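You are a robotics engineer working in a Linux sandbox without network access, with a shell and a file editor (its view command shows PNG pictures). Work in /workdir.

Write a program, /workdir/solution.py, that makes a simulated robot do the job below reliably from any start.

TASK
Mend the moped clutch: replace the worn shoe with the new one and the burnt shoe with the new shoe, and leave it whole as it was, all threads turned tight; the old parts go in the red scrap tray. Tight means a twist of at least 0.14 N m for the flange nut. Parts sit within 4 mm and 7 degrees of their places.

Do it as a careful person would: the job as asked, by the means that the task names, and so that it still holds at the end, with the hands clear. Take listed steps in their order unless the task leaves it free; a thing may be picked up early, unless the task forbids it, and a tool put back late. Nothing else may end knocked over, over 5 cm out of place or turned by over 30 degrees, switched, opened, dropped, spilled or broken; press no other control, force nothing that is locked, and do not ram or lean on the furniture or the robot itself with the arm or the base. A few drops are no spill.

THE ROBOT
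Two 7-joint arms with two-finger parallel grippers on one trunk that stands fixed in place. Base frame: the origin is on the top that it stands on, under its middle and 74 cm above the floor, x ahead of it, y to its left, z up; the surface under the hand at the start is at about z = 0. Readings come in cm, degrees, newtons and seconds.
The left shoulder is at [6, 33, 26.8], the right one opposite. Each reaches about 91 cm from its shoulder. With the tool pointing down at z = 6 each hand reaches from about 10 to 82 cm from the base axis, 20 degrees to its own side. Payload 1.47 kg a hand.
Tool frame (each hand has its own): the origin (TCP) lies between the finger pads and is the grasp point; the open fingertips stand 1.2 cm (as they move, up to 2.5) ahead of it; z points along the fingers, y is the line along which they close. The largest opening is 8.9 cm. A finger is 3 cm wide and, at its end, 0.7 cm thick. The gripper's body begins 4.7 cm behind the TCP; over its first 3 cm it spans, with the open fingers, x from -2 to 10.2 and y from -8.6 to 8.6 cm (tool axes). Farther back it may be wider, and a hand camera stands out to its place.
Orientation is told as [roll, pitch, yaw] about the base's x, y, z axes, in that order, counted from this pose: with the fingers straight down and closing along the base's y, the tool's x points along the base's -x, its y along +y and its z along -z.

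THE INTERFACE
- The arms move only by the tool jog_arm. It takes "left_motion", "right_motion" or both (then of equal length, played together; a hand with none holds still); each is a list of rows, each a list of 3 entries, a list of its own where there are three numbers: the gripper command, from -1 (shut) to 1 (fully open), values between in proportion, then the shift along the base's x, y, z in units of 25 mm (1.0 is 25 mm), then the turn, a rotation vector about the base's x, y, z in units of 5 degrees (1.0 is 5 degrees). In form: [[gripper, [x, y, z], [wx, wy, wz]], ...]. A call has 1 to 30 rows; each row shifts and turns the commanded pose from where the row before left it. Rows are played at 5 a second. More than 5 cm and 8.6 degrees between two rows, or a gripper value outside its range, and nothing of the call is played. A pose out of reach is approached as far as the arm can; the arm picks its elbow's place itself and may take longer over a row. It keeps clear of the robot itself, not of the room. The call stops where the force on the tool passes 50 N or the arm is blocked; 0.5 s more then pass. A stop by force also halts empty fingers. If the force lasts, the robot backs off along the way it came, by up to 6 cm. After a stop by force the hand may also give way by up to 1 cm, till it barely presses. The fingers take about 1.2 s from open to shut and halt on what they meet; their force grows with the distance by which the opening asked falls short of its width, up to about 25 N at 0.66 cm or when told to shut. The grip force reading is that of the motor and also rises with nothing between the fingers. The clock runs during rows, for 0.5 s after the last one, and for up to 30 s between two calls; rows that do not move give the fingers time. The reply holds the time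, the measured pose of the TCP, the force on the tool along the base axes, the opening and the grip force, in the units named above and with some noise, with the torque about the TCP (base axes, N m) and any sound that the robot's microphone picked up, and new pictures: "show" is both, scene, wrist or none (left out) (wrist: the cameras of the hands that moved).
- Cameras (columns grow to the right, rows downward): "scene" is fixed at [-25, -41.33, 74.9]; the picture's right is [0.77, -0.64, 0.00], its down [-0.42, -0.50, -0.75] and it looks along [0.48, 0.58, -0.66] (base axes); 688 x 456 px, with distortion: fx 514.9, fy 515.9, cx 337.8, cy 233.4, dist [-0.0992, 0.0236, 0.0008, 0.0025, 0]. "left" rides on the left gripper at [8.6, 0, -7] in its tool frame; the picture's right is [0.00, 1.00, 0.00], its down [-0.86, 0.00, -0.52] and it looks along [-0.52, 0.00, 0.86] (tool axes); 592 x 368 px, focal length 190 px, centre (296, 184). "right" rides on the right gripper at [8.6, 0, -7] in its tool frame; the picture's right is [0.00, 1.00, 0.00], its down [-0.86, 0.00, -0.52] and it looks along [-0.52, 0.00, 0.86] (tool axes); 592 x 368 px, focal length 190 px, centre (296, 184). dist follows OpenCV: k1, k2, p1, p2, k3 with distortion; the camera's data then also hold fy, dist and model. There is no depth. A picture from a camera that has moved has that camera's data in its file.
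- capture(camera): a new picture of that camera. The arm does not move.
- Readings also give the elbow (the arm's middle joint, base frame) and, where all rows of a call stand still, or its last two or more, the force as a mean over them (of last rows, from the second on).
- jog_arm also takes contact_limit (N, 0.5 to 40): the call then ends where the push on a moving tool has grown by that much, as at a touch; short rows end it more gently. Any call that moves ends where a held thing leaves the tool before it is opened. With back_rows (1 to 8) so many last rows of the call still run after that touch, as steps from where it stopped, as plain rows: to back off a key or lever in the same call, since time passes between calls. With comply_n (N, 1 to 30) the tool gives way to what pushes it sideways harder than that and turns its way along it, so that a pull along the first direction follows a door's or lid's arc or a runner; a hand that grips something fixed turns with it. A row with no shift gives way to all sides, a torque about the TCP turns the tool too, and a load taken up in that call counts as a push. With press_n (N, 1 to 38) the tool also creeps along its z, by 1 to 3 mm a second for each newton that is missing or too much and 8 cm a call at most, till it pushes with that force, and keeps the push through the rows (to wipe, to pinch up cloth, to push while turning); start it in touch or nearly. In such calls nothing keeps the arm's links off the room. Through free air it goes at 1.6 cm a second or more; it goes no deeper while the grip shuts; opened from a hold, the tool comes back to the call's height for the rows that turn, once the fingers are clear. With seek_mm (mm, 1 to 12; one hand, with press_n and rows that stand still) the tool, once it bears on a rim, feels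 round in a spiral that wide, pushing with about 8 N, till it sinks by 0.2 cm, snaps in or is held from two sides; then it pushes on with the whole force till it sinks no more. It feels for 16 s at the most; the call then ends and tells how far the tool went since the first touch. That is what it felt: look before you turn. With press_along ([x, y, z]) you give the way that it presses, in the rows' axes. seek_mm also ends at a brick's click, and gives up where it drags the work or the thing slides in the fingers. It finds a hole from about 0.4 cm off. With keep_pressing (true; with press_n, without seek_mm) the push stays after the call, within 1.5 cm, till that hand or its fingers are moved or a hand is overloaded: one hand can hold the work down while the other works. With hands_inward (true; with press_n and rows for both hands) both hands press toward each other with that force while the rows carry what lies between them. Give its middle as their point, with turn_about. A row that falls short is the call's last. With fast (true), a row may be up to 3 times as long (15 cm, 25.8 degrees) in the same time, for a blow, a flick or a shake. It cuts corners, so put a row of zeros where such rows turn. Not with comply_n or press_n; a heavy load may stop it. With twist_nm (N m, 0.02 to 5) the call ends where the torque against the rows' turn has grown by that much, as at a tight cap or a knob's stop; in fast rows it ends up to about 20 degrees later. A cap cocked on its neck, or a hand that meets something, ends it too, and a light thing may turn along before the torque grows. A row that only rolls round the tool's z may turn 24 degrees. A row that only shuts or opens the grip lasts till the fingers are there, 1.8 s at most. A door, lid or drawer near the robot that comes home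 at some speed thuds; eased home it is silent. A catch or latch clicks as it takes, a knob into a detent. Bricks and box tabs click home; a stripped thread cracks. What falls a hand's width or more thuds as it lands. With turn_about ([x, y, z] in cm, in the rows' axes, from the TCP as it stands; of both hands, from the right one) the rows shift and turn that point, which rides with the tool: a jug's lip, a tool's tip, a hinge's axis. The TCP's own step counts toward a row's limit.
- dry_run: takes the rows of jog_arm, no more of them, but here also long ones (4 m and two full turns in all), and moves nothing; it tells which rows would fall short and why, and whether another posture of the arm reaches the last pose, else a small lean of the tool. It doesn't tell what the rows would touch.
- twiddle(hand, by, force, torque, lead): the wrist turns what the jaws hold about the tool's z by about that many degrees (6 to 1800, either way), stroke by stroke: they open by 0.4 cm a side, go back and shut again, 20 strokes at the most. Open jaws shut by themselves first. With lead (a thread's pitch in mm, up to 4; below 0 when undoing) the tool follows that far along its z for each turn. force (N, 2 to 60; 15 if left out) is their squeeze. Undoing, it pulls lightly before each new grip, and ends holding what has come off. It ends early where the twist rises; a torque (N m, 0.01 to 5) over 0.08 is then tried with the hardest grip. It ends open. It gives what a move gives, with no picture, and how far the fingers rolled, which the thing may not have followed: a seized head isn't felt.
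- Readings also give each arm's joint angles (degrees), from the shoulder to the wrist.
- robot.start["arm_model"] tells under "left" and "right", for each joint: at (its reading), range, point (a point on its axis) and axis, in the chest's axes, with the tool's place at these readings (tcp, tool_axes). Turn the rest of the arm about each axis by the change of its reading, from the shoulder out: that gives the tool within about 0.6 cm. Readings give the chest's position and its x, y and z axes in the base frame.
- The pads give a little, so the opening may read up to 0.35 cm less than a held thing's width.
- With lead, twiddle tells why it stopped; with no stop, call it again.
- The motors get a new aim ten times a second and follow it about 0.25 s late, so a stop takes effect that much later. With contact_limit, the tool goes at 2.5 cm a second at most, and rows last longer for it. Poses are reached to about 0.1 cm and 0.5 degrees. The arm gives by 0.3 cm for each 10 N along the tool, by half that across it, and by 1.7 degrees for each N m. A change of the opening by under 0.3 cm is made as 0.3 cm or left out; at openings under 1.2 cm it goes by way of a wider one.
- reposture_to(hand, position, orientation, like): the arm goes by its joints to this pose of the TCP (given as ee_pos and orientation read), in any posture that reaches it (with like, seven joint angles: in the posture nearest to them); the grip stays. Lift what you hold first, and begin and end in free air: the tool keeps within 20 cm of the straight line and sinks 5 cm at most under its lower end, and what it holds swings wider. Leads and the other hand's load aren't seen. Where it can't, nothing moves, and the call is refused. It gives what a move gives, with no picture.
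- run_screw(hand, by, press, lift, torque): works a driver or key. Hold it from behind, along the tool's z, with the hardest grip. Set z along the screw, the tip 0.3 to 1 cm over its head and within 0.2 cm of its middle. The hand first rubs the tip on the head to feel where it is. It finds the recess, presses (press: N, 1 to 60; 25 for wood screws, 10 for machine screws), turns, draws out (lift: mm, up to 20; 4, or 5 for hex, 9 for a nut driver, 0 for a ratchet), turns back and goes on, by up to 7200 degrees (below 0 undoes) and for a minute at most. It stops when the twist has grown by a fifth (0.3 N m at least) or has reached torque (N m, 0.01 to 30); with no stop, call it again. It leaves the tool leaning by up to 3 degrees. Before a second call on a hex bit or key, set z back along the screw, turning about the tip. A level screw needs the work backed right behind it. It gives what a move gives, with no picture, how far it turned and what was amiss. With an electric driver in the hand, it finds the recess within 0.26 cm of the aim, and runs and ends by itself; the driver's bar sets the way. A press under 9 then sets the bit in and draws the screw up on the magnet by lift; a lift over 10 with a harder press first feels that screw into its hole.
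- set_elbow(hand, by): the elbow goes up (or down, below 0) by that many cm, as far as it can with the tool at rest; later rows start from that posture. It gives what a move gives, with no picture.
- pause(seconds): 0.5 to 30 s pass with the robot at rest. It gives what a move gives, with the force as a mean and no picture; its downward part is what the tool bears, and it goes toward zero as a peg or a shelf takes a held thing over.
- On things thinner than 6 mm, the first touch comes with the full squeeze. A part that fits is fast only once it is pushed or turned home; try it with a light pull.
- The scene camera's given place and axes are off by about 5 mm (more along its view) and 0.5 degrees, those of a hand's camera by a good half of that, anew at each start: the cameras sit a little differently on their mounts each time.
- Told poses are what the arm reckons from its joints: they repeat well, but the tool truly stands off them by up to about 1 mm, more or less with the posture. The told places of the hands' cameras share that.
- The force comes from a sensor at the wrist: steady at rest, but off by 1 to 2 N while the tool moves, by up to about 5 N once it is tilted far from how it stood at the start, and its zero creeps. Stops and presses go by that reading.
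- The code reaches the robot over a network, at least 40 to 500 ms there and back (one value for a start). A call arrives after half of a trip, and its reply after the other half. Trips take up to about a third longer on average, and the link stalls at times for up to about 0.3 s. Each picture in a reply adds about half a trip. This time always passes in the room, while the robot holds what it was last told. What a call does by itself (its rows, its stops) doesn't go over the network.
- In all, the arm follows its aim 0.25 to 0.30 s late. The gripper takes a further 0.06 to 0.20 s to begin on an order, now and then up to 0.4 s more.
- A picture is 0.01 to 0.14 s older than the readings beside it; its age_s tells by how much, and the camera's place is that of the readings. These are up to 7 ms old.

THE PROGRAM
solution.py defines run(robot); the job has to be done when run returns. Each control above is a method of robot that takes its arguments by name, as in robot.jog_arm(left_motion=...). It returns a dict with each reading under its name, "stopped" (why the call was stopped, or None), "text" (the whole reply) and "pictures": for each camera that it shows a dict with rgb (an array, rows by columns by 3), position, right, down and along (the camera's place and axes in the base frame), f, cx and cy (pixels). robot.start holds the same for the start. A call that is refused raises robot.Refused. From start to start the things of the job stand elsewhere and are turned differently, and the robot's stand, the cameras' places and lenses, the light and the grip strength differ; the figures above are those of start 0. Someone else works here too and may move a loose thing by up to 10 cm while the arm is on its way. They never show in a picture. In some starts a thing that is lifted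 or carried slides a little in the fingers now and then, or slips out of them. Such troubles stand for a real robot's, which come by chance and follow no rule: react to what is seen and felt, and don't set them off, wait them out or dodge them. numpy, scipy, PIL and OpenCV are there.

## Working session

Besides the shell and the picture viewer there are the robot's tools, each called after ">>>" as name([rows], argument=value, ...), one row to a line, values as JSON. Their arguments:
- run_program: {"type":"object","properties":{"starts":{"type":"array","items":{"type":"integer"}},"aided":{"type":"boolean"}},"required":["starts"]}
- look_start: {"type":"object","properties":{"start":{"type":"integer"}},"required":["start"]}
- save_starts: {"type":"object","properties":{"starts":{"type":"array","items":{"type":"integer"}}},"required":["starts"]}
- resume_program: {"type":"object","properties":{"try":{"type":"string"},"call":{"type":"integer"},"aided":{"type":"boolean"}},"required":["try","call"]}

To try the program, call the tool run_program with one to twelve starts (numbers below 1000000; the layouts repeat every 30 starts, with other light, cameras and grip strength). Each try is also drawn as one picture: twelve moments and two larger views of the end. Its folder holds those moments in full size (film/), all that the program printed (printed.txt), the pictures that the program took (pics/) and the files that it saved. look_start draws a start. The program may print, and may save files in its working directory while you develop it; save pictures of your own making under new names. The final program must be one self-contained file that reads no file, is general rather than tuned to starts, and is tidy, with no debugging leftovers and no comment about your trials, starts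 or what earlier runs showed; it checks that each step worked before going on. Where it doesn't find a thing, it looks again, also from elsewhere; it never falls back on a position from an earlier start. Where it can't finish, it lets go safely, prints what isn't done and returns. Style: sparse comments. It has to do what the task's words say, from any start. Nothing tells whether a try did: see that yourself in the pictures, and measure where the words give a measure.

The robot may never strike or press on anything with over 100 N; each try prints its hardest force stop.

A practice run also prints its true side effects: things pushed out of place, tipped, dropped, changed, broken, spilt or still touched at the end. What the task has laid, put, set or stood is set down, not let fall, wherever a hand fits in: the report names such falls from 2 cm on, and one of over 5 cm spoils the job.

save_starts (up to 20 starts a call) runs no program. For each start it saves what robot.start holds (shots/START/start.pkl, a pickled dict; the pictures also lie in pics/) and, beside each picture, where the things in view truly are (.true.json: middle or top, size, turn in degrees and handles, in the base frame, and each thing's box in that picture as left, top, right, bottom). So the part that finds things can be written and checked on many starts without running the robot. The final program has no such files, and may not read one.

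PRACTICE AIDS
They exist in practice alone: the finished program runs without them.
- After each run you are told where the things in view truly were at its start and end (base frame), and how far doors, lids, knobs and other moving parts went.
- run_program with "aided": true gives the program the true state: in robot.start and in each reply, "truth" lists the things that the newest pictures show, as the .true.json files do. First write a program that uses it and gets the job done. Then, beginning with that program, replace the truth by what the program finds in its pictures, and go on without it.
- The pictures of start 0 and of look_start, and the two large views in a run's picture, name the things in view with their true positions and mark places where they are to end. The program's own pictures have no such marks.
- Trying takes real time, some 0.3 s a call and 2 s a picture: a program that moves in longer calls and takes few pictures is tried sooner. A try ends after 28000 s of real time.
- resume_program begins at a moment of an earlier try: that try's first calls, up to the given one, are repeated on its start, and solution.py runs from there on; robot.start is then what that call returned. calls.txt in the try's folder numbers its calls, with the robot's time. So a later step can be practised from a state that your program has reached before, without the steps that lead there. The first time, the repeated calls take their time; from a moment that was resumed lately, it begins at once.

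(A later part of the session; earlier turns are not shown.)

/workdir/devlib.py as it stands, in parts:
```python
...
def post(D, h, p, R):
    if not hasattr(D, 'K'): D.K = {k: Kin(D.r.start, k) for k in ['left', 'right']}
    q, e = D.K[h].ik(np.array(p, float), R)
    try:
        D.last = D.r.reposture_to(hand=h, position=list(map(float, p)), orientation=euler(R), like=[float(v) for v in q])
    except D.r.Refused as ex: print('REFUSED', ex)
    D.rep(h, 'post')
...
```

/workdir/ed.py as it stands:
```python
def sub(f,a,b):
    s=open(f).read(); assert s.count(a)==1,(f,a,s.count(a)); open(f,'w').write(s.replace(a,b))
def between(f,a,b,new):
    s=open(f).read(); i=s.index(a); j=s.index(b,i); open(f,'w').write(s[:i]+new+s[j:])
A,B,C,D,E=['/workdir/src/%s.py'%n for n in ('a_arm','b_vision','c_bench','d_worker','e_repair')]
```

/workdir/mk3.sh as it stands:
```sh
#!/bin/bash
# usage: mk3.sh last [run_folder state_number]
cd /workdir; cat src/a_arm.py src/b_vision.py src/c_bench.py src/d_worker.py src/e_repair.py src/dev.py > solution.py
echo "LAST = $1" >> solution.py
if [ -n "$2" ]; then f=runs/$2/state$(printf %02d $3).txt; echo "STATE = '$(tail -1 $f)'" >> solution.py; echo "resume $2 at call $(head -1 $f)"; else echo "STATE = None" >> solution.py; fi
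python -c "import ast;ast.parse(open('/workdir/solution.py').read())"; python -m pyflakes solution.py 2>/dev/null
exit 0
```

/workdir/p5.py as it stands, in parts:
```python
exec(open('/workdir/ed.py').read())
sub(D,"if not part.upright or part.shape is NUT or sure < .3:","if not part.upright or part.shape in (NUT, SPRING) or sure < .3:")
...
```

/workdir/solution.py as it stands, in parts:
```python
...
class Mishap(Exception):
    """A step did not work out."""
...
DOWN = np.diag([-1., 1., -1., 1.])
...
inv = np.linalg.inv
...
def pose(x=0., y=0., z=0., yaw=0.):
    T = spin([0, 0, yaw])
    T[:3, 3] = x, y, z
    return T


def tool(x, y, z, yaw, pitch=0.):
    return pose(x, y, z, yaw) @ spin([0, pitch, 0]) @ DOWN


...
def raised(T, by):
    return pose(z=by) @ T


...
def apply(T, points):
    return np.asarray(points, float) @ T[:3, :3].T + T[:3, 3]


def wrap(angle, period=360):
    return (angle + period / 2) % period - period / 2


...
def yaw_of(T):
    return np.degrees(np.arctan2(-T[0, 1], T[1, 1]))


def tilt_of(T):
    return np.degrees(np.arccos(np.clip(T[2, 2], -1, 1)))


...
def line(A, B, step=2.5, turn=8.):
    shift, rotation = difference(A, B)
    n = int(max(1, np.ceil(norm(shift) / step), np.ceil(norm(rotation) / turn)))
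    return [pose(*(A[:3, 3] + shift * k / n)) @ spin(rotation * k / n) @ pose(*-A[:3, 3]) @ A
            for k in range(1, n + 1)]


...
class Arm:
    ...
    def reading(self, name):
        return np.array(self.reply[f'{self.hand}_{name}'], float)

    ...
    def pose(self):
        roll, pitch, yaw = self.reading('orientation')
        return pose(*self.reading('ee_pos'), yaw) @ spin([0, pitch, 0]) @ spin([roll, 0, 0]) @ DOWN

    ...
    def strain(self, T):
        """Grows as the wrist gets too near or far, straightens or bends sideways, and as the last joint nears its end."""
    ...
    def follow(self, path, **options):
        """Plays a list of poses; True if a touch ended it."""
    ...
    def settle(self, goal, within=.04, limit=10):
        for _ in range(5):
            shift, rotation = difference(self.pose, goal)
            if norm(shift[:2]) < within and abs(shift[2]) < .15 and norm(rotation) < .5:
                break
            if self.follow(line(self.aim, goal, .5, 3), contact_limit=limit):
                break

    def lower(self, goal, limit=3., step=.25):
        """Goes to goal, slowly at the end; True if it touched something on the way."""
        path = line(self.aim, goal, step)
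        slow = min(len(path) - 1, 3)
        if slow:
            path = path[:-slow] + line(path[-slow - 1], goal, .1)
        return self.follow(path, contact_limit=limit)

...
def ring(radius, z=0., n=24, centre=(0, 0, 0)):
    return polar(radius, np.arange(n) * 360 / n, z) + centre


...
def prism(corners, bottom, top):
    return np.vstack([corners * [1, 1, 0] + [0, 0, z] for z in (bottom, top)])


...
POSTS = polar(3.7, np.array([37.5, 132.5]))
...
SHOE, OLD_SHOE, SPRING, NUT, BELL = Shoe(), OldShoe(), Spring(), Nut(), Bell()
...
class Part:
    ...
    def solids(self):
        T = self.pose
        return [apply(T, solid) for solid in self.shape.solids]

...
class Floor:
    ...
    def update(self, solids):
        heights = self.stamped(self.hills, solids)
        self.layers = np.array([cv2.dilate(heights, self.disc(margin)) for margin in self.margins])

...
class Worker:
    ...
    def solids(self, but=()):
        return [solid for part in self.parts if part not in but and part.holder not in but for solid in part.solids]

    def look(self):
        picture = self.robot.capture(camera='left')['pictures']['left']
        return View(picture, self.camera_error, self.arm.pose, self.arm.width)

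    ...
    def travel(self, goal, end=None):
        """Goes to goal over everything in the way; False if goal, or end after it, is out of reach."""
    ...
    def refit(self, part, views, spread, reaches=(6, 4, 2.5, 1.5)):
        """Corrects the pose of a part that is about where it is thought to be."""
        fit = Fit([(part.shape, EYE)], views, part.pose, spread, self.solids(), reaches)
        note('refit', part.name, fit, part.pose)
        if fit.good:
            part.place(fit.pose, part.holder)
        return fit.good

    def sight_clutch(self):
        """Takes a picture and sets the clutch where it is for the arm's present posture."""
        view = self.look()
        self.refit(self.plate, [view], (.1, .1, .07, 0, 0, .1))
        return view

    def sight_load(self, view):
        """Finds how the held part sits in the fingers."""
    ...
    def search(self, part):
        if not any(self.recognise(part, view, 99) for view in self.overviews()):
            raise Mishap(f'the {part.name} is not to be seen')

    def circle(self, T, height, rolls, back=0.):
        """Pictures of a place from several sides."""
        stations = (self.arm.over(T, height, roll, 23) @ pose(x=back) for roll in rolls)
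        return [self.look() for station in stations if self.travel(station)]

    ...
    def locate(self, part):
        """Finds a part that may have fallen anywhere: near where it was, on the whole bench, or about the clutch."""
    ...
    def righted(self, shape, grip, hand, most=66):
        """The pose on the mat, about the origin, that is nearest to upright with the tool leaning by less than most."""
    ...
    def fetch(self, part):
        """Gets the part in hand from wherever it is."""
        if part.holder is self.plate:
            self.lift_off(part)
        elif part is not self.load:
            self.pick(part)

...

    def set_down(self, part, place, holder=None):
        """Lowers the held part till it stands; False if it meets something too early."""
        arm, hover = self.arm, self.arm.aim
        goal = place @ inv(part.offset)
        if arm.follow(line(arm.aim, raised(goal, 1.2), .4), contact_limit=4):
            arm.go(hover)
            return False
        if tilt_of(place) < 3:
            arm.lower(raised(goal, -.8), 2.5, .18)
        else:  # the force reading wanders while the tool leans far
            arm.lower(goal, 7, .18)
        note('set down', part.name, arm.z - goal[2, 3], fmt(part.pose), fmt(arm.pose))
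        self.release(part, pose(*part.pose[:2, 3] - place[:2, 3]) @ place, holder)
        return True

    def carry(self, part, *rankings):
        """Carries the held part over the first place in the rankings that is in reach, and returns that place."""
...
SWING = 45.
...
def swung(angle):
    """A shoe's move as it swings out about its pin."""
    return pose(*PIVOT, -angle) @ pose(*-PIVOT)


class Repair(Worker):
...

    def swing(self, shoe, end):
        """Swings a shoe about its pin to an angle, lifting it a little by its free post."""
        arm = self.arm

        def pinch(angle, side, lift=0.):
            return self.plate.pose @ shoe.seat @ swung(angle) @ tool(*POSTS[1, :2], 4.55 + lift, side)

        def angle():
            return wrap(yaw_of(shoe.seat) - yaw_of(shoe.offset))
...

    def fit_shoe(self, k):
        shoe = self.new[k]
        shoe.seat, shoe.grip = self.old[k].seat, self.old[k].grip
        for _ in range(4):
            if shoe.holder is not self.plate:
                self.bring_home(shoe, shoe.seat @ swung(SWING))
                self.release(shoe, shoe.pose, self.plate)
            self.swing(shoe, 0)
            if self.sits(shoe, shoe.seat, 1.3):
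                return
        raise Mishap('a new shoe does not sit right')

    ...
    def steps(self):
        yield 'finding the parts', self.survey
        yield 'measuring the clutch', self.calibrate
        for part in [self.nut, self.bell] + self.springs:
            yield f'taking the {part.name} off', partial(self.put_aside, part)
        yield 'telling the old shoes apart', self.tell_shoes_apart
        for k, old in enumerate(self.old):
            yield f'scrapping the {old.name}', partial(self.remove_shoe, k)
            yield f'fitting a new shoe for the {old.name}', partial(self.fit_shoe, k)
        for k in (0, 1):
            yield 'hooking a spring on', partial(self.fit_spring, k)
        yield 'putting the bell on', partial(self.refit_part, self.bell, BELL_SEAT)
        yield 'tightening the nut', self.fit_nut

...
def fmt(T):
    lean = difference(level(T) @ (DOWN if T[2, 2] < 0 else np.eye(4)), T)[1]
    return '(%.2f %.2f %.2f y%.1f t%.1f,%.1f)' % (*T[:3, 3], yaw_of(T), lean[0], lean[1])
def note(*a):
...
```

```bash
cd /workdir && tail -22 runs/040_start14/log.txt | cut -c1-200; grep -n "swung" runs/04*/log.txt | cut -c1-170 | head -30; grep -h -A1 "refit clutch" runs/04[01]*/log.txt | grep "refit \(worn\|burnt\|new\)" | awk '{print $4,$6,$8}' | sort | uniq -c | awk '{printf "%s:%s:%s:%s  ",$2,$3,$4,$1}'
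```

```text
[993 1659]    at (26.68 -14.38 6.72 y-0.6 t0.0,-15.0) [ 80.  20. -10. 122. -19.  35. -94.]
[994 1659] refit scrap tray ok n30 1.00 d[-0.   -0.01  0.  ] r[0.  0.  0.1]
[996 1662] MISHAP Mishap('the burnt shoe could not be laid in the tray')
[998 1664]    path 8 15 14 12 10 9 7 6 7
[999 1667]    at (26.69 -14.53 6.70 y-0.1 t-0.3,-14.9) [ 80.  20. -10. 122. -19.  34. -94.]
[1000 1667] refit scrap tray ok n30 1.00 d[-0.    0.02  0.  ] r[ 0.  0. -0.]
[1003 1670]    path 1 7
[1004 1671]    at (26.66 -14.45 6.70 y-0.1 t0.2,-15.1) [ 80.  20. -10. 122. -20.  35. -94.]
[1005 1671] refit scrap tray ok n31 1.00 d[-0.06 -0.01  0.  ] r[0. 0. 0.]
[1008 1674]    path 1 7
[1009 1675]    at (26.60 -14.43 6.65 y-0.5 t0.1,-14.8) [ 79.  20.  -8. 122. -20.  35. -94.]
[1010 1675] refit scrap tray BAD n29 1.00 d[ 0. -0.  0.] r[ 0.   0.  -0.1]
[1012 1680]    reposture [  25.    8.    0.   96.    0.   77. -155.] [  51.  -24.  -22.  127.    7.  102. -148.] None
[1015 1681] refit scrap tray ok n52 1.00 d[ 0.01 -0.26  0.  ] r[ 0.   0.  -0.1]
[1016 1681]    path 28 29 27 24 22 20 17 15 13 10 8 7 7 7 7 7 7 7 7 7 7 6 6 6 6 6 6 6 7
[1017 1688]    at (25.57 -16.83 6.63 y29.6 t7.4,-13.0) [ 66.  27.   8. 108. -24.  50. -61.]
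[1018 1688] refit scrap tray ok n37 1.00 d[-0.1   0.19  0.  ] r[0.  0.  0.2]
[1021 1691]    path 2 6 7
[1022 1692]    at (25.78 -15.50 6.68 y14.7 t3.7,-14.7) [ 63.  23.  10. 116. -28.  44. -72.]
[1023 1692] refit scrap tray ok n34 1.00 d[0.23 0.04 0.  ] r[ 0.   0.  -0.1]
[1025 1696] MISHAP Mishap('the burnt shoe could not be laid in the tray')
[1025 1696] FAILED Mishap('the burnt shoe could not be laid in the tray') [('run', 1805), ('persist', 1688), ('remove_shoe', 1613), ('scrap', 1600)]
runs/040_start0/log.txt:77:[107 335] swung True -0.11 0.47 (20.84 1.76 8.23 y21.3 t-0.2,-0.1) (20.81 1.78 8.07 y21.3 t0.0,0.0) [ 0.2  0.1 -0.6]
runs/040_start0/log.txt:150:[186 455] swung True 44.42 0.47 (17.22 5.44 8.28 y66.3 t-0.1,-0.1) (17.21 5.51 8.01 y66.3 t0.0,0.0) [-3.8 -8.8 -1.6]
runs/040_start0/log.txt:172:[211 487] swung True -1.05 0.47 (8.19 4.24 8.16 y-158.8 t-0.2,-0.2) (8.19 4.27 8.04 y-158.7 t0.0,0.0) [ 0.7  0.7 -0.8]
runs/040_start10/log.txt:79:[111 326] swung True -1.13 0.49 (35.88 -8.11 8.24 y21.0 t-0.0,0.1) (35.87 -8.10 8.07 y21.2 t0.0,0.0) [0.6 0.4 0. ]
runs/040_start10/log.txt:219:[306 619] swung True 43.63 0.49 (32.33 -4.43 8.21 y66.0 t-0.1,0.5) (32.31 -4.38 8.02 y66.2 t0.0,0.0) [-1.8 -3.8 -0.9]
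runs/040_start10/log.txt:235:[324 643] swung True 1.0 0.0 (23.13 -5.41 8.38 y21.1 t0.1,0.1) (23.21 -5.51 8.13 y21.2 t0.0,0.0) [ 0.4  0.3 -0.5]
runs/040_start14/log.txt:73:[111 332] swung True 0.53 0.49 (35.81 1.71 8.13 y-159.1 t0.0,0.0) (35.81 1.64 8.04 y-159.1 t0.0,0.0) [-3.  -1.5 -2.1]
runs/040_start14/log.txt:659:[896 1522] swung True 44.6 0.49 (32.27 5.40 8.11 y-114.2 t-0.1,0.0) (32.22 5.43 7.94 y-114.0 t0.0,0.0) [-1.8 -3.7  0.7]
runs/040_start14/log.txt:674:[912 1545] swung True -0.14 0.49 (23.20 4.24 8.15 y21.0 t-0.1,-0.0) (23.19 4.30 8.08 y20.9 t0.0,0.0) [-0.8  0.2 -0.2]
runs/040_start19/log.txt:93:[138 359] swung True -0.39 0.48 (35.82 1.65 8.25 y21.2 t0.0,0.0) (35.81 1.69 8.12 y21.2 t0.0,0.0) [-3.8 -1.  -2. ]
runs/040_start19/log.txt:125:[185 443] swung True 44.95 0.48 (32.23 5.47 8.20 y-113.7 t-0.1,-0.1) (32.17 5.47 8.02 y-113.8 t0.0,0.0) [-0.3 -1.8  0.8]
runs/040_start19/log.txt:140:[201 465] swung True -0.09 0.48 (23.21 4.30 8.23 y21.4 t-0.1,-0.2) (23.18 4.29 8.12 y21.2 t0.0,0.0) [-0.2  0.1 -0.6]
runs/040_start19/log.txt:184:[260 565] swung True 44.92 0.48 (26.76 0.44 8.21 y66.2 t0.0,0.1) (26.75 0.48 8.04 y66.3 t0.0,0.0) [1.4 1.2 0.9]
runs/040_start23/log.txt:73:[108 379] swung True 0.14 0.49 (35.90 1.73 8.21 y21.3 t-0.1,-0.0) (35.91 1.76 8.08 y21.3 t0.0,0.0) [-2.8 -1.4 -1.4]
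runs/040_start23/log.txt:122:[173 528] swung True 44.55 0.49 (32.27 5.52 8.12 y-113.8 t-0.2,-0.1) (32.28 5.51 7.94 y-113.7 t0.0,0.0) [-0.9 -2.  -0.2]
runs/040_start23/log.txt:141:[198 569] swung True -0.14 0.49 (23.27 4.35 8.21 y21.5 t0.1,0.1) (23.24 4.36 8.10 y21.3 t0.0,0.0) [ 7.8  3.4 -3.2]
runs/040_start23/log.txt:240:[341 852] swung True 44.4 0.49 (26.91 0.53 8.15 y66.6 t-0.1,-0.3) (26.88 0.53 7.99 y66.4 t0.0,0.0) [ 1.6  5.  -2. ]
runs/040_start7/log.txt:86:[122 360] swung True -0.02 0.48 (20.81 6.61 8.16 y21.2 t0.1,0.0) (20.85 6.63 8.10 y21.3 t0.0,0.0) [-2.7 -1.2 -1.3]
runs/040_start7/log.txt:148:[203 508] swung True 44.98 0.48 (17.28 10.43 8.09 y66.4 t0.0,0.1) (17.25 10.40 8.02 y66.2 t0.0,0.0) [ 0.4  0.8 -0.6]
runs/040_start7/log.txt:163:[223 535] swung True -0.33 0.48 (8.16 9.21 8.27 y21.2 t-0.2,-0.1) (8.21 9.27 8.05 y21.2 t0.0,0.0) [-3.6 -1.  -0.5]
runs/040_start7/log.txt:244:[344 757] swung True 44.98 0.48 (11.88 5.46 8.18 y66.6 t0.3,-0.0) (11.82 5.45 8.02 y66.3 t0.0,0.0) [2.1 5.  0.4]
runs/041_start14/log.txt:137:[190 451] swung True 0.11 0.49 (35.80 1.62 8.15 y-158.9 t-0.2,-0.2) (35.80 1.66 8.07 y-159.0 t0.0,0.0) [-3.8 -1.5 -2.2]
runs/041_start23/log.txt:154:[207 576] swung True -0.21 0.49 (35.94 1.78 8.23 y21.2 t0.0,0.2) (35.93 1.78 8.09 y21.3 t0.0,0.0) [-3.5 -1.5 -1.7]
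runs/041_start3/log.txt:152:[195 479] swung True -0.17 0.49 (20.92 1.69 8.20 y21.0 t-0.1,0.2) (20.90 1.71 8.06 y21.0 t0.0,0.0) [ 0.7  0.2 -0.7]
runs/041_start5/log.txt:140:[188 476] swung True -0.04 0.48 (30.89 1.64 8.10 y21.2 t-0.1,-0.3) (30.85 1.71 8.09 y21.2 t0.0,0.0) [-0.1  0.4 -0.2]
burnt:BAD:0.28:1  burnt:BAD:0.31:3  burnt:BAD:0.34:2  burnt:ok:0.67:1  burnt:ok:0.69:1  burnt:ok:0.70:1  burnt:ok:0.72:1  burnt:ok:0.74:1  burnt:ok:0.80:1  burnt:ok:0.86:2  burnt:ok:0.87:1  burnt:ok:0.88:1  burnt:ok:0.91:1  new:ok:0.92:1  new:ok:0.94:4  new:ok:0.95:1  new:ok:0.96:4  new:ok:0.97:2  new:ok:0.98:3  new:ok:0.99:1  new:ok:1.00:2  worn:ok:0.71:2  worn:ok:0.72:1  worn:ok:0.74:1  worn:ok:0.75:2  worn:ok:0.76:1  worn:ok:0.78:1  worn:ok:0.80:1  worn:ok:0.82:1  worn:ok:0.86:2  worn:ok:0.87:1  worn:ok:0.88:1  worn:ok:0.90:1  worn:ok:0.91:1  worn:ok:0.92:2  worn:ok:0.93:1  worn:ok:0.94:1  
```

```bash
cd /workdir && python - <<'EOF'
exec(open('/workdir/ed.py').read())
between(E,"    def swing(self, shoe, end):","    def fit_shoe(self, k):",'''    def sight_swing(self, shoe):
        """Takes a picture and finds how far a shoe is swung out; False if that is not to be seen."""
        views, spread, was = [self.sight_clutch()], (.1, .1, .1, 2, 2, 3), shoe.offset
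        for offset in [was] + [shoe.seat @ swung(angle) for angle in range(0, 60, 5)]:
            shoe.offset = offset
            if self.refit(shoe, views, spread):
                return True
        shoe.offset = was
        return False

    def swing(self, shoe, end, slack=0.):
        """Swings a shoe about its pin to an angle, lifting it a little by its free post."""
        arm = self.arm

        def pinch(angle, side, lift=0.):
            return self.plate.pose @ shoe.seat @ swung(angle) @ tool(*POSTS[1, :2], 4.55 + lift, side)

        def angle():
            return wrap(yaw_of(shoe.seat) - yaw_of(shoe.offset))

        sides = sorted((156.25, -23.75), key=lambda side: max(arm.strain(pinch(a, side)) for a in (0, SWING)))
        for _ in range(5):
            arm.opening, expected = 2., angle()
            side = next((side for side in sides if self.travel(pinch(expected, side, 4.5), pinch(end, side))), None)
            if side is None:
                raise Mishap(f'the {shoe.name} is out of reach')
            seen, start = self.sight_swing(shoe), angle()
            if seen and abs(start - end) < slack:
                return
            if abs(start - expected) > 8:
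                continue
            arm.settle(pinch(start, side, 1.4), .08)
            arm.lower(pinch(start, side))
            done = .25 < arm.grip(0) < .7
            if done:
                path = [pinch(a, side, .3) for a in np.linspace(start, end, 2 + int(abs(end - start) / 3.5))]
                done = not arm.follow(line(arm.aim, path[0], .15) + path, contact_limit=12) and arm.width > .25
                if done:
                    arm.settle(pinch(end, side, .3), limit=4)
                    arm.lower(pinch(end, side, .08), 5)
                shoe.offset = shoe.seat @ swung(end + wrap(yaw_of(pinch(end, side)) - yaw_of(arm.pose)))
            note('swung', done, start, arm.width, fmt(arm.pose), fmt(pinch(end, side)), arm.reading('wrist_force'))
            arm.grip(2.)
            arm.follow(line(arm.aim, raised(arm.aim, 2), .6))
            if done:
                return
        raise Mishap(f'the {shoe.name} does not swing on its pin')

    def scrap(self, shoe):
        """Lays the held shoe in the tray, as far back as it goes, and sees how it lies."""
        grip, hand, taken = inv(shoe.offset), self.held_by.hand, []
        rest = self.righted(shoe.shape, grip, hand, 30 if tilt_of(grip @ DOWN) < 30 else 1)
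        rest = pose(*-apply(rest, shoe.shape.points).mean(0)[:2]) @ rest
        points = np.vstack([shoe.shape.points, apply(grip, hand)])
        for _ in range(5):
            self.floor.update(self.solids(but=[self.arm]) + taken)
            ranked = []
            for x, y, yaw in itertools.product(np.arange(-6, 6.1, .5), (-2, -1, 0, 1, 2), range(0, 360, 15)):
                T = self.tray.pose @ pose(x, y, .4, yaw) @ rest
                room = self.floor.room(apply(T, points))
                if room > 0:
                    ranked.append((6 / min(room, 1) - apply(T, shoe.shape.points)[:, 0].min(), T))
            place = self.carry(shoe, (T for _, T in sorted(ranked, key=lambda option: option[0])))
            was, view = self.tray.pose, self.look()
            if self.held_by in SHOE.grips:
                self.sight_load(view)
            if not self.refit(self.tray, [view], (.4, .4, 0, 0, 0, 3), (14, 9, 6, 4, 2.5, 1.5)):
                self.search(self.tray)
            elif self.set_down(shoe, self.tray.pose @ inv(was) @ place):
                views = self.circle(pose(*apply(shoe.pose, shoe.shape.middle)), 14, (45, -45), 2)
                if not views or not self.refit(shoe, views, (.4, .4, .1, 2, 2, 4)):
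                    self.locate(shoe)
                return
            else:
                taken.append(prism(ring(2, centre=apply(place, shoe.shape.middle)), 0, 3))
        raise Mishap(f'the {shoe.name} could not be laid in the tray')

    def in_tray(self, shoe):
        return not shoe.holder and (abs(apply(inv(self.tray.pose) @ shoe.pose, shoe.shape.points)) < [9.6, 7.6, 4]).all()

    def remove_shoe(self, shoe):
        if shoe.holder is self.plate:
            self.swing(shoe, SWING, 4)
        for _ in range(3):
            try:
                self.fetch(shoe)
            except Mishap:
                if not self.in_tray(shoe):
                    raise
            else:
                self.scrap(shoe)
            if self.in_tray(shoe):
                return shoe.place(shoe.pose, self.tray)
        raise Mishap(f'the {shoe.name} does not lie in the tray')

''')
sub(E,"partial(self.remove_shoe, k)","partial(self.remove_shoe, old)")
sub(D,"    def set_down(self, part, place, holder=None):","    def set_down(self, part, place):")
sub(D,"place[:2, 3]) @ place, holder)","place[:2, 3]) @ place)")
EOF
grep -n "release(" src/*.py | cut -c1-140; ./mk3.sh 99; echo "SLIP = (1,.12,10)" >> solution.py
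```

```text
src/d_worker.py:380:            self.release(part, part.pose)
src/d_worker.py:397:    def release(self, part, T, holder=None):
src/d_worker.py:425:        self.release(part, pose(*part.pose[:2, 3] - place[:2, 3]) @ place)
src/e_repair.py:198:                self.release(shoe, shoe.pose, self.plate)
src/e_repair.py:207:            self.release(part, self.plate.pose @ seat, self.plate)
src/e_repair.py:232:        self.release(nut, at_height(level(nut.pose), nut.seat[2, 3] + max(gap, 0)), self.plate)
src/e_repair.py:286:            self.release(self.load, self.load.pose)
```

>>> run_program(starts=[0,10,14,23,3,27], aided=true)

```text
start 0: the program ran to its end; ended at 1045 s after 465 calls; force stops 1, the hardest at 66 N; side effects: none; picture: runs/042_start0/film.png
truly, at the start (base frame, cm): new shoe middle [13.9, 17.9, 1.4], turned -110.0 degrees; new shoe middle [26.7, 22.9, 1.4], turned -31.0 degrees; blue shoe spring middle [14.3, 0.3, 5.9], turned 175.0 degrees; clutch bell middle [14.5, 3.0, 6.1], turned -90.0 degrees; flange nut middle [14.5, 3.0, 9.3], turned -90.0 degrees; worn shoe middle [16.4, 2.8, 4.9], turned -90.0 degrees; burnt shoe middle [12.6, 3.2, 4.9], turned 90.0 degrees; red scrap tray top [15.5, -16.5, 0.4], turned -90.0 degrees; clutch leaflet middle [46.2, 2.8, 13.3], turned -91.0 degrees; red scrap tray middle [15.5, -16.5, 1.3], turned -90.0 degrees; red plug cap middle [26.4, 43.8, 3.4], turned -90.0 degrees; long head nut middle [21.0, 40.6, 2.1], turned -90.0 degrees
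truly, at the end (base frame, cm): new shoe middle [16.4, 2.9, 4.9], turned -89.0 degrees; new shoe middle [12.5, 3.2, 4.9], turned 90.0 degrees; blue shoe spring middle [14.6, 5.7, 5.9], turned 176.0 degrees; blue shoe spring middle [14.3, 0.3, 5.9], turned 176.0 degrees; clutch bell middle [14.5, 3.0, 6.1], turned -90.0 degrees; flange nut middle [14.5, 3.0, 9.3], turned -95.0 degrees; worn shoe middle [19.9, -17.8, 1.8], turned 136.0 degrees; burnt shoe middle [13.9, -15.3, 1.8], turned 90.0 degrees; red scrap tray top [15.5, -16.5, 0.4], turned -90.0 degrees; red scrap tray middle [15.5, -16.5, 1.3], turned -90.0 degrees; clutch leaflet middle [46.2, 2.8, 13.3], turned -91.0 degrees; thick washer middle [15.8, 40.6, 2.1], turned -90.0 degrees; hollow dowel middle [10.6, 40.6, 1.6], turned -90.0 degrees; long head nut middle [21.0, 40.6, 2.1], turned -90.0 degrees
END

start 10: the program ran to its end; ended at 885 s after 371 calls; force stops 0; side effects: none; picture: runs/042_start10/film.png
truly, at the start (base frame, cm): new shoe middle [48.0, 17.9, 1.4], turned -173.0 degrees; new shoe middle [16.7, 15.3, 1.4], turned -124.0 degrees; blue shoe spring middle [29.7, -4.3, 5.9], turned 175.0 degrees; blue shoe spring middle [29.3, -9.7, 5.9], turned 175.0 degrees; clutch bell middle [29.5, -7.0, 6.1], turned -90.0 degrees; flange nut middle [29.5, -7.0, 9.3], turned -90.0 degrees; worn shoe middle [31.4, -7.2, 4.9], turned -90.0 degrees; burnt shoe middle [27.6, -6.8, 4.9], turned 90.0 degrees; red scrap tray top [30.5, -26.5, 0.4], turned -90.0 degrees; clutch leaflet middle [59.2, -13.1, 13.3], turned -93.0 degrees; red scrap tray middle [30.5, -26.5, 1.3], turned -90.0 degrees; red plug cap middle [41.4, 33.8, 3.4], turned -90.0 degrees; long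 head nut middle [36.0, 30.6, 2.1], turned -90.0 degrees
truly, at the end (base frame, cm): new shoe middle [27.6, -6.9, 4.9], turned 91.0 degrees; new shoe middle [31.4, -7.1, 4.9], turned -89.0 degrees; blue shoe spring middle [29.7, -4.3, 5.9], turned 176.0 degrees; blue shoe spring middle [29.3, -9.8, 5.9], turned 176.0 degrees; clutch bell middle [29.5, -7.0, 6.1], turned -90.0 degrees; flange nut middle [29.5, -7.0, 9.3], turned 81.0 degrees; worn shoe middle [34.9, -25.2, 1.8], turned 90.0 degrees; burnt shoe middle [28.2, -27.7, 1.8], turned 136.0 degrees; red scrap tray top [30.5, -26.5, 0.4], turned -90.0 degrees; red scrap tray middle [30.5, -26.5, 1.3], turned -90.0 degrees; clutch leaflet middle [59.2, -13.1, 13.3], turned -93.0 degrees; thick washer middle [30.8, 30.6, 2.1], turned -90.0 degrees; hollow dowel middle [25.6, 30.6, 1.6], turned -90.0 degrees; long head nut middle [36.0, 30.6, 2.1], turned -90.0 degrees
END

start 14: the program ran to its end; ended at 736 s after 368 calls; force stops 0; side effects: none; picture: runs/042_start14/film.png
truly, at the start (base frame, cm): new shoe middle [34.4, 18.6, 1.4], turned 91.0 degrees; new shoe middle [20.8, 19.0, 1.4], turned -10.0 degrees; blue shoe spring middle [29.7, 5.7, 5.9], turned 175.0 degrees; blue shoe spring middle [29.3, 0.3, 5.9], turned 175.0 degrees; clutch bell middle [29.5, 3.0, 6.1], turned -90.0 degrees; flange nut middle [29.5, 3.0, 9.3], turned -90.0 degrees; worn shoe middle [31.4, 2.8, 4.9], turned -90.0 degrees; burnt shoe middle [27.6, 3.2, 4.9], turned 90.0 degrees; red scrap tray top [30.5, -16.5, 0.4], turned -90.0 degrees; clutch leaflet middle [61.6, 9.8, 13.3], turned -86.0 degrees; long head nut middle [36.0, 40.6, 2.1], turned -90.0 degrees; red plug cap middle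 [41.4, 43.8, 3.4], turned -90.0 degrees; thick washer middle [30.8, 40.6, 2.1], turned -90.0 degrees; red scrap tray middle [30.5, -16.5, 1.3], turned -90.0 degrees; long head nut middle [36.0, 45.0, 2.1], turned -90.0 degrees; hollow dowel middle [25.6, 40.6, 1.6], turned -90.0 degrees
truly, at the end (base frame, cm): new shoe middle [34.4, 18.6, 1.4], turned 91.0 degrees; new shoe middle [20.8, 19.0, 1.4], turned -10.0 degrees; blue shoe spring middle [16.0, -4.0, 0.5], turned 175.0 degrees; blue shoe spring middle [40.1, -1.0, 0.5], turned 95.0 degrees; clutch bell middle [14.0, 10.1, 2.5], turned -90.0 degrees; flange nut middle [41.3, 9.4, 0.7], turned -89.0 degrees; worn shoe middle [35.8, -20.1, 3.5], turned -89.0 degrees; burnt shoe middle [27.6, 3.2, 4.9], turned 90.0 degrees; red scrap tray top [30.0, -18.8, 0.4], turned -89.0 degrees; red scrap tray middle [30.0, -18.8, 1.3], turned -89.0 degrees; clutch leaflet middle [61.6, 9.8, 13.3], turned -86.0 degrees
FAILED Mishap('the worn shoe does not lie in the tray')

start 23: the program ran to its end; ended at 1450 s after 581 calls; force stops 0; side effects: none; picture: runs/042_start23/film.png
truly, at the start (base frame, cm): new shoe middle [6.1, 17.9, 1.4], turned -115.0 degrees; new shoe middle [41.2, 26.2, 1.4], turned -91.0 degrees; blue shoe spring middle [29.3, 0.3, 5.9], turned 175.0 degrees; clutch bell middle [29.5, 3.0, 6.1], turned -90.0 degrees; flange nut middle [29.5, 3.0, 9.3], turned -90.0 degrees; worn shoe middle [31.4, 2.8, 4.9], turned -90.0 degrees; burnt shoe middle [27.6, 3.2, 4.9], turned 90.0 degrees; red scrap tray top [30.5, -16.5, 0.4], turned -90.0 degrees; red scrap tray middle [30.5, -16.5, 1.3], turned -90.0 degrees; clutch leaflet middle [59.7, 2.8, 13.3], turned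 -88.0 degrees; long head nut middle [36.0, 40.6, 2.1], turned -90.0 degrees; thick washer middle [30.8, 40.6, 2.1], turned -90.0 degrees; red plug cap middle [41.4, 43.8, 3.4], turned -90.0 degrees
truly, at the end (base frame, cm): new shoe middle [27.6, 3.1, 4.9], turned 91.0 degrees; new shoe middle [31.5, 2.8, 4.9], turned -91.0 degrees; blue shoe spring middle [29.7, 5.6, 5.9], turned 176.0 degrees; blue shoe spring middle [29.3, 0.3, 5.9], turned 176.0 degrees; clutch bell middle [29.5, 3.0, 6.1], turned -90.0 degrees; flange nut middle [29.5, 3.0, 9.3], turned -96.0 degrees; worn shoe middle [34.9, -17.3, 1.8], turned 90.0 degrees; burnt shoe middle [28.8, -16.2, 1.8], turned 91.0 degrees; red scrap tray top [30.5, -16.5, 0.4], turned -90.0 degrees; red scrap tray middle [30.5, -16.5, 1.3], turned -90.0 degrees; clutch leaflet middle [59.7, 2.8, 13.3], turned -88.0 degrees; thick washer middle [30.8, 40.6, 2.1], turned -90.0 degrees; hollow dowel middle [25.6, 40.6, 1.6], turned -90.0 degrees
END

start 3: the program ran to its end; ended at 600 s after 283 calls; force stops 0; side effects: none; picture: runs/042_start3/film.png
truly, at the start (base frame, cm): new shoe middle [15.5, 18.9, 1.4], turned 130.0 degrees; new shoe middle [28.3, 6.7, 1.4], turned -69.0 degrees; blue shoe spring middle [14.7, 5.7, 5.9], turned 175.0 degrees; clutch bell middle [14.5, 3.0, 6.1], turned -90.0 degrees; flange nut middle [14.5, 3.0, 9.3], turned -90.0 degrees; worn shoe middle [16.4, 2.8, 4.9], turned -90.0 degrees; burnt shoe middle [12.6, 3.2, 4.9], turned 90.0 degrees; red scrap tray top [15.5, -16.5, 0.4], turned -90.0 degrees; clutch leaflet middle [47.4, 5.4, 13.3], turned -89.0 degrees; red scrap tray middle [15.5, -16.5, 1.3], turned -90.0 degrees; red plug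 cap middle [26.4, 43.8, 3.4], turned -90.0 degrees; long head nut middle [21.0, 40.6, 2.1], turned -90.0 degrees; thick washer middle [15.8, 40.6, 2.1], turned -90.0 degrees; long head nut middle [21.0, 45.0, 2.1], turned -90.0 degrees
truly, at the end (base frame, cm): new shoe middle [15.5, 18.9, 1.4], turned 130.0 degrees; new shoe middle [28.3, 6.7, 1.4], turned -69.0 degrees; blue shoe spring middle [30.0, -6.0, 0.5], turned 85.0 degrees; blue shoe spring middle [33.8, -20.0, 0.5], turned 144.0 degrees; clutch bell middle [29.9, 29.9, 2.5], turned -90.0 degrees; flange nut middle [25.9, 20.0, 0.7], turned -89.0 degrees; worn shoe middle [21.3, -14.9, 3.5], turned -90.0 degrees; burnt shoe middle [12.5, 3.2, 4.9], turned 90.0 degrees; red scrap tray top [15.5, -16.5, 0.4], turned -90.0 degrees; red scrap tray middle [15.5, -16.5, 1.3], turned -90.0 degrees; clutch leaflet middle [47.4, 5.4, 13.3], turned -89.0 degrees
FAILED Mishap('the worn shoe does not lie in the tray')

start 27: the program ran to its end; ended at 797 s after 424 calls; force stops 0; side effects: none; picture: runs/042_start27/film.png
truly, at the start (base frame, cm): new shoe middle [25.2, -1.8, 1.4], turned 154.0 degrees; new shoe middle [12.3, 21.4, 1.4], turned 68.0 degrees; blue shoe spring middle [14.3, 0.3, 5.9], turned 175.0 degrees; clutch bell middle [14.5, 3.0, 6.1], turned -90.0 degrees; flange nut middle [14.5, 3.0, 9.3], turned -90.0 degrees; worn shoe middle [16.4, 2.8, 4.9], turned -90.0 degrees; burnt shoe middle [12.6, 3.2, 4.9], turned 90.0 degrees; red scrap tray top [15.5, -16.5, 0.4], turned -90.0 degrees; clutch leaflet middle [43.6, 2.9, 13.3], turned -86.0 degrees; red plug cap middle [26.4, 43.8, 3.4], turned -90.0 degrees; long head nut middle [21.0, 40.6, 2.1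], turned -90.0 degrees; red scrap tray middle [15.5, -16.5, 1.3], turned -90.0 degrees
truly, at the end (base frame, cm): new shoe middle [8.7, 7.7, 2.1], turned 91.0 degrees; new shoe middle [16.4, 2.9, 4.9], turned -89.0 degrees; blue shoe spring middle [18.8, 11.4, 0.5], turned 162.0 degrees; blue shoe spring middle [26.0, 7.9, 0.5], turned 85.0 degrees; clutch bell middle [36.2, 33.9, 2.5], turned -90.0 degrees; flange nut middle [22.0, 15.9, 0.7], turned -30.0 degrees; worn shoe middle [20.3, -17.8, 1.8], turned 135.0 degrees; burnt shoe middle [13.2, -16.3, 1.8], turned 89.0 degrees; red scrap tray top [15.5, -16.5, 0.4], turned -90.0 degrees; red scrap tray middle [15.5, -16.5, 1.3], turned -90.0 degrees; clutch leaflet middle [43.6, 2.9, 13.3], turned -86.0 degrees; hollow dowel middle [10.6, 40.6, 1.6], turned -90.0 degrees; hollow dowel middle [10.6, 45.0, 1.6], turned -90.0 degrees
FAILED Mishap('the new shoe does not swing on its pin')
```

```bash
cd /workdir; echo == 0; grep -B6 -A3 "passed its limit" runs/042_start0/log.txt | cut -c1-200; echo == 3; grep -A200 "scrapping the worn" runs/042_start3/log.txt | grep -v "   path\|   at \|short:" | cut -c1-190 | head -48
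```

```text
== 0
[398 799]    path 4 
[399 801]    at (12.41 0.47 15.71 y175.8 t-0.1,-0.3) [ 174.   80. -114.  144.   65.   95.   22.]
[400 802]    reposture [155.  80. -91. 144.  52.  95.  33.] [ 174.   79. -114.  144.   65.   94.   22.] None
[401 802]    reposture [150.  79. -85. 144.  48.  94.  35.] [ 174.   78. -114.  144.   64.   94.   23.] None
[402 804]    reposture [143.  78. -76. 144.  43.  94.  40.] [ 174.   78. -114.  144.   64.   93.   23.] None
[403 804]    reposture [127.  78. -57. 144.  32.  93.  49.] [ 175.   78. -113.  144.   64.   93.   23.] None
[404 806]    reposture [ 79.  78.   0. 144.   0.  93.  75.] [ 155.   53. -100.  134.   54.   95.    3.] stopped (left hand): the force on the tool passed its limit at 66 N (the readings are from after
[405 806]    path 5 
[406 808]    at (14.35 2.95 15.98 y150.7 t0.1,0.2) [ 175.   74. -116.  148.   60.   90.   -5.]
[409 812]    reposture [ 147.   80. -110.  132.   43.  112.  -10.] [ 169.   69. -133.  130.   45.  105.  -50.] None
== 3
[99 322] ===== 7 scrapping the worn shoe real 384
[102 325]    reposture [ 50. -38.  22. 151.  15.  61. -13.] [ 44. -31.  29. 152.  18.  57. -14.] None
[103 326]    reposture [ 74. -31.   0. 152.   0.  57.  -0.] [ 72. -27.   2. 153.   1.  54.  -1.] None
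[106 329] refit clutch ok n89 1.00 d[-0.01 -0.01  0.03] r[0.  0.  0.1]
[106 329] refit worn shoe ok n117 0.91 d[ 0.03  0.06 -0.02] r[0.4 1.2 0.1]
[116 344] swung True -0.06 0.49 (20.91 1.68 8.25 y21.0 t0.0,0.0) (20.92 1.73 8.08 y21.2 t0.0,0.0) [-5.5 -2.4 -3. ]
[120 349] approach worn shoe 23.4 3 3.0 (19.60 -0.95 6.28 y39.8 t0.0,0.0)
[121 349] refit clutch ok n87 0.91 d[ 0.03  0.05 -0.04] r[ 0.  0. -0.]
[121 349] refit worn shoe ok n93 0.72 d[ 0.02  0.01 -0.01] r[ 0.   0.  -0.2]
[124 357] gripped worn shoe 3.0 0.0 [-1.5 -1.9  0.1]
[128 359] INJECT worn shoe 1
[128 363] DROPPED worn shoe (18.39 -4.49 3.67 y-146.3 t0.3,0.1) 0.0
[142 383]    found worn shoe 0.86 [19.45 -6.76  3.03] yaw -84 tilt 90 TRUE ([19.5, -6.7, 3.1], -174.0, 90)
[157 403]    found worn shoe 0.89 [19.54 -6.76  3.03] yaw -84 tilt 90 TRUE ([19.5, -6.7, 3.1], -174.0, 90)
[159 415] approach worn shoe 35.51 363 2.4 (15.72 -6.62 5.89 y95.5 t-0.2,2.0)
[163 423] gripped worn shoe 2.48 -0.02 [-0.2  1.1  3.2]
[167 429] refit scrap tray BAD n28 0.97 d[ 0.05 -0.17  0.  ] r[0.  0.  0.1]
[169 436]    reposture [ 63.  13. -16.  91.   3.  78. -43.] [  71.  -29.  -38.  127.    2.  101. -139.] None
[170 438]    reposture [  25.  -29.    0.  127.    0.  101. -155.] [  34.  -22.   -8.  126.   11.  103. -153.] None
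[173 439] refit scrap tray ok n78 1.00 d[-0.06 -0.29  0.01] r[0.  0.  0.1]
[177 448] refit scrap tray ok n33 1.00 d[0.14 0.1  0.  ] r[ 0.   0.  -0.2]
[179 452] set down worn shoe 0.63 (20.10 -18.45 5.99 y0.1 t-54.4,77.5) (21.00 -21.94 6.80 y-179.9 t0.0,-0.1)
[187 461] refit worn shoe ok n242 0.93 d[-0.07  0.17  0.1 ] r[ 0.5  0.3 -2.8]
[189 463] approach worn shoe 28.94 328 1.8 (21.06 -21.86 5.54 y89.4 t-0.0,-0.3)
[192 471] gripped worn shoe 1.91 -0.04 [ 0.3 -0.5  0.2]
[196 474] refit scrap tray ok n46 1.00 d[0.02 0.02 0.  ] r[0.  0.  0.1]
[198 479] set down worn shoe 0.01 (20.08 -15.21 5.35 y-0.2 t-56.3,76.7) (20.99 -18.72 5.64 y89.8 t-0.2,-0.2)
[206 489] refit worn shoe ok n231 0.93 d[0.08 0.1  0.05] r[ 0.5  0.2 -0. ]
[208 491] approach worn shoe 28.89 470 1.8 (21.01 -18.80 5.56 y89.6 t-0.0,-0.2)
[211 498] gripped worn shoe 1.91 -0.09 [ 0.2 -0.2 -0.2]
[215 502] refit scrap tray ok n47 1.00 d[-0.01  0.01  0.  ] r[0. 0. 0.]
[217 507] set down worn shoe -0.02 (20.11 -15.19 5.34 y0.7 t-55.7,-76.8) (21.06 -18.69 5.56 y90.1 t0.1,0.1)
[225 516] refit worn shoe ok n229 0.93 d[0.05 0.06 0.08] r[ 0.2 -0.4  0.1]
[225 516] MISHAP Mishap('the worn shoe does not lie in the tray')
[228 520] approach worn shoe 28.91 473 1.8 (21.10 -18.75 5.60 y90.3 t0.0,-0.2)
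[231 527] gripped worn shoe 1.91 -0.1 [ 0.3  0.  -0.4]
[235 531] refit scrap tray ok n48 1.00 d[ 0.01 -0.04  0.  ] r[0. 0. 0.]
[237 536] set down worn shoe 0.06 (20.17 -15.28 5.41 y0.3 t-56.0,-76.5) (21.06 -18.78 5.61 y89.9 t0.1,0.1)
[245 545] refit worn shoe ok n227 0.93 d[ 0.01  0.1  -0.02] r[ 0.1 -0.4 -0.2]
[247 548] approach worn shoe 28.85 470 1.8 (21.06 -18.79 5.57 y90.2 t0.0,-0.1)
[250 555] gripped worn shoe 1.88 -0.08 [ 0.5 -0.5 -0.7]
[254 558] refit scrap tray ok n48 1.00 d[-0.02  0.02  0.  ] r[0. 0. 0.]
[256 563] set down worn shoe -0.02 (20.14 -15.17 5.33 y-0.1 t-56.7,-76.3) (20.98 -18.63 5.58 y89.8 t0.0,0.1)
[264 572] refit worn shoe ok n229 0.93 d[-0.02 -0.07 -0.09] r[ 0.3 -0.2  0. ]
[266 575] approach worn shoe 28.93 474 1.8 (21.01 -18.77 5.57 y89.9 t-0.0,-0.3)
[269 582] gripped worn shoe 1.91 -0.05 [ 0.2 -0.6 -0.9]
[273 586] refit scrap tray ok n48 1.00 d[ 0.03 -0.06  0.  ] r[ 0.  0. -0.]
[275 590] set down worn shoe -0.02 (20.15 -15.24 5.34 y0.5 t-55.5,-77.1) (21.04 -18.74 5.59 y90.1 t0.2,-0.1)
```

```bash
cd /workdir && echo == 27; grep -A400 "for the burnt" runs/042_start27/log.txt | grep -v "   path\|   at \|short:" | cut -c1-190 | awk '/BAD/{n++; if(n>3) next} !/BAD/{n=0} {print}' | head -70
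```

```text
== 27
[304 613] ===== 10 fitting a new shoe for the burnt shoe real 729
[306 618] approach new shoe 30.0 70 3.0 (27.13 -3.50 2.75 y16.9 t0.0,0.0)
[307 618] refit new shoe ok n175 0.99 d[ 0.07 -0.02  0.01] r[ 0.   0.  -0.2]
[310 626] gripped new shoe 2.72 -0.02 [ 0.4 -0.1  0. ]
[314 634] set down new shoe 0.03 (27.96 -27.99 0.03 y-146.1 t-0.1,0.0) (31.56 -28.81 2.76 y76.8 t0.1,-0.1)
[318 640] approach new shoe 7.29 102 3.0 (29.02 -31.53 2.75 y16.7 t0.0,0.0)
[319 640] refit new shoe ok n124 0.74 d[-0.21 -0.35 -0.01] r[ 0.   0.  -3.5]
[322 648] gripped new shoe 3.0 -0.06 [ 0.7 -0.5  1.9]
[326 658] refit clutch ok n75 0.91 d[ 0.01 -0.01  0.03] r[ 0.  0. -0.]
[326 658] held new shoe BAD n25 0.24 d[ 0.15 -0.02 -0.09] r[ 0.5  3.7 -0.9]
[326 658] held new shoe BAD n49 0.46 d[0.   0.19 0.29] r[-1.4 11.5 -2.7]
[326 658] held new shoe BAD n23 0.21 d[-0.2  -0.02  0.12] r[-0.2 -6.7 -2.7]
[331 663] insert new shoe (10.10 7.47 6.18 y-152.0 t0.1,0.3) (10.06 7.57 8.36 y-152.1 t0.3,0.4)
[332 664]    down 1.78 (10.01 7.58 7.96 y-152.0 t0.2,0.3) [-1.7  0.8  0.2] [0.09 0.06 0.03]
[334 665] refit clutch ok n83 0.93 d[-0.01 -0.03 -0.  ] r[ 0.  0. -0.]
[334 665] held new shoe BAD n23 0.22 d[-0.03  0.    0.01] r[-0.4  0.6 -1.3]
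[334 665] held new shoe BAD n27 0.26 d[-0.13  0.01  0.05] r[-1.2 11.7 -4. ]
[334 665] held new shoe BAD n27 0.24 d[ 0.17 -0.12  0.12] r[ 0.1 -6.1 -0.7]
[339 670] insert new shoe (10.09 7.45 6.18 y-152.0 t0.1,0.3) (10.07 7.41 8.35 y-152.1 t0.1,0.2)
[340 672]    down 1.8 (10.09 7.43 7.98 y-152.1 t0.2,0.5) [0.1 0.  0.5] [-0.02  0.1  -0.04]
[341 682]    STOP stopped in row 2 (left hand): it sank and bears again, or is held from [9.69, 7.93, 6.27] 3.0
[341 682]    sought 0.09 (9.69 7.93 6.27 y-152.9 t2.2,-1.5) stopped in row 2 (left hand): it sank and bears again, or is held from two sides; the commanded pose is now the measured one
[346 687] refit clutch ok n92 1.00 d[0.02 0.02 0.01] r[ 0.  0. -0.]
[346 687] refit new shoe BAD n33 0.19 d[ 0.02 -0.04  0.04] r[-0.5 -0.1  1.8]
[346 687] refit new shoe BAD n51 0.31 d[ 0.16 -0.05 -0.08] r[-1.9 -0.7  1.2]
[346 687] refit new shoe BAD n37 0.22 d[-0.02 -0.04  0.01] r[-0.   0.7  0.1]
[349 694] swung False 45.93 0.0 (8.06 4.45 8.03 y-159.7 t0.2,0.2) (11.68 0.62 8.04 y-113.8 t0.0,0.0) [ 0.5 -0.1 -0.1]
[354 698] refit clutch ok n93 1.00 d[0.01 0.01 0.  ] r[ 0.  0. -0.]
[354 698] refit new shoe BAD n34 0.20 d[0.   0.06 0.03] r[-1.1 -1.8  0.6]
[354 698] refit new shoe BAD n38 0.23 d[ 0.04 -0.02 -0.04] r[-1.2  1.3 -0.3]
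[354 698] refit new shoe BAD n44 0.26 d[-0.   -0.06 -0.  ] r[-1.3 -0.8 -0.3]
[357 704] swung False 45.93 0.0 (8.07 4.45 8.00 y-160.0 t0.1,-0.1) (11.69 0.64 8.04 y-113.9 t0.0,0.0) [ 0.5  0.  -0.2]
[362 709] refit clutch ok n92 1.00 d[-0.01  0.   -0.03] r[0. 0. 0.]
[362 709] refit new shoe BAD n30 0.17 d[-0.05  0.02 -0.03] r[1.3 0.1 0.3]
[362 709] refit new shoe BAD n50 0.31 d[ 0.17 -0.01 -0.12] r[-1.2 -0.   2.5]
[362 709] refit new shoe BAD n53 0.31 d[-0.01 -0.06 -0.04] r[-1.6 -1.1 -0.4]
[365 715] swung False 45.93 0.0 (8.08 4.48 8.04 y-160.0 t-0.4,0.2) (11.68 0.64 8.02 y-113.9 t0.0,0.0) [0.3 0.  0.3]
[370 720] refit clutch ok n94 1.00 d[ 0.   -0.02 -0.01] r[0. 0. 0.]
[370 720] refit new shoe BAD n37 0.22 d[-0.   -0.02 -0.04] r[-0.6 -0.8  0.3]
[370 720] refit new shoe BAD n50 0.31 d[ 0.17 -0.04 -0.14] r[-2.4 -0.7  0.6]
[370 720] refit new shoe BAD n37 0.22 d[ 0.02 -0.04 -0.01] r[-0.2 -0.3  0.3]
[373 727] swung False 45.93 0.0 (8.09 4.51 7.99 y-160.0 t-0.1,-0.0) (11.68 0.62 8.01 y-113.8 t0.0,0.0) [ 0.5 -0.1  0.3]
[378 732] refit clutch ok n93 1.00 d[ 0.01  0.   -0.  ] r[0. 0. 0.]
[378 732] refit new shoe BAD n32 0.19 d[-0.02  0.05 -0.06] r[-0.7  0.4  0.4]
[378 732] refit new shoe BAD n44 0.27 d[ 0.15 -0.02 -0.11] r[-1.5 -0.   1.2]
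[378 732] refit new shoe BAD n52 0.31 d[ 0.04 -0.03  0.04] r[0.3 0.7 1.1]
[381 738] swung False 45.93 0.0 (8.07 4.44 7.98 y-159.8 t0.1,0.1) (11.69 0.63 8.01 y-113.8 t0.0,0.0) [ 0.2 -0.2  0.2]
[383 741] MISHAP Mishap('the new shoe does not swing on its pin')
[387 744] refit clutch ok n93 1.00 d[ 0.   -0.01  0.02] r[0. 0. 0.]
[387 744] refit new shoe BAD n39 0.23 d[-0.02 -0.03 -0.  ] r[-0.2 -0.3  0.5]
[387 744] refit new shoe BAD n48 0.30 d[ 0.14 -0.07 -0.12] r[-1.4 -0.8  2.3]
[387 744] refit new shoe BAD n44 0.26 d[ 0.06 -0.02  0.05] r[0.1 0.5 1.2]
[390 750] swung False 45.93 0.0 (8.10 4.38 8.02 y-159.7 t0.2,0.2) (11.70 0.62 8.03 y-113.8 t0.0,0.0) [ 0.5 -0.3  0.7]
[395 755] refit clutch ok n91 1.00 d[-0.03  0.04 -0.03] r[ 0.  0. -0.]
[395 755] refit new shoe BAD n35 0.20 d[-0.03  0.    0.02] r[-1.3  0.5  0.6]
[395 755] refit new shoe BAD n48 0.30 d[ 0.19 -0.02 -0.1 ] r[-1.7 -0.3  1.5]
[395 755] refit new shoe BAD n46 0.27 d[ 0.   -0.01 -0.01] r[ 0.4 -1.4 -0.7]
[398 761] swung False 45.93 0.0 (8.08 4.42 8.00 y-159.7 t0.2,0.2) (11.67 0.66 8.00 y-113.9 t0.0,0.0) [ 0.3 -0.4  0.3]
[403 766] refit clutch ok n94 1.00 d[ 0.02 -0.04  0.02] r[ 0.  0. -0.]
[403 766] refit new shoe BAD n35 0.20 d[-0.05  0.04  0.  ] r[ 0.4 -0.7  0.3]
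[403 766] refit new shoe BAD n50 0.30 d[ 0.16 -0.06 -0.09] r[-2.4 -1.2  0.9]
[403 766] refit new shoe BAD n43 0.25 d[ 0.04 -0.03  0.04] r[0.2 0.8 0.9]
[406 772] swung False 45.93 0.0 (8.10 4.43 8.04 y-159.7 t-0.1,-0.1) (11.69 0.61 8.02 y-113.9 t0.0,0.0) [0.4 0.1 0.3]
[411 777] refit clutch ok n94 1.00 d[0.02 0.01 0.01] r[0. 0. 0.]
[411 777] refit new shoe BAD n31 0.18 d[-0.04  0.01  0.02] r[-0.2 -0.8  2.4]
[411 777] refit new shoe BAD n41 0.25 d[ 0.15 -0.01 -0.1 ] r[-1.1  0.7  1.1]
[411 777] refit new shoe BAD n43 0.25 d[ 0.01 -0.06  0.02] r[-0.9 -0.3  0.3]
[414 783] swung False 45.93 0.0 (8.11 4.43 8.02 y-160.2 t-0.1,-0.1) (11.70 0.62 8.02 y-113.9 t0.0,0.0) [ 0.5 -0.1  0.3]
[419 788] refit clutch ok n93 1.00 d[ 0.01  0.03 -0.  ] r[0. 0. 0.]
[419 788] refit new shoe BAD n34 0.20 d[ 0.03 -0.04  0.05] r[-0.5 -0.1  1.7]
```

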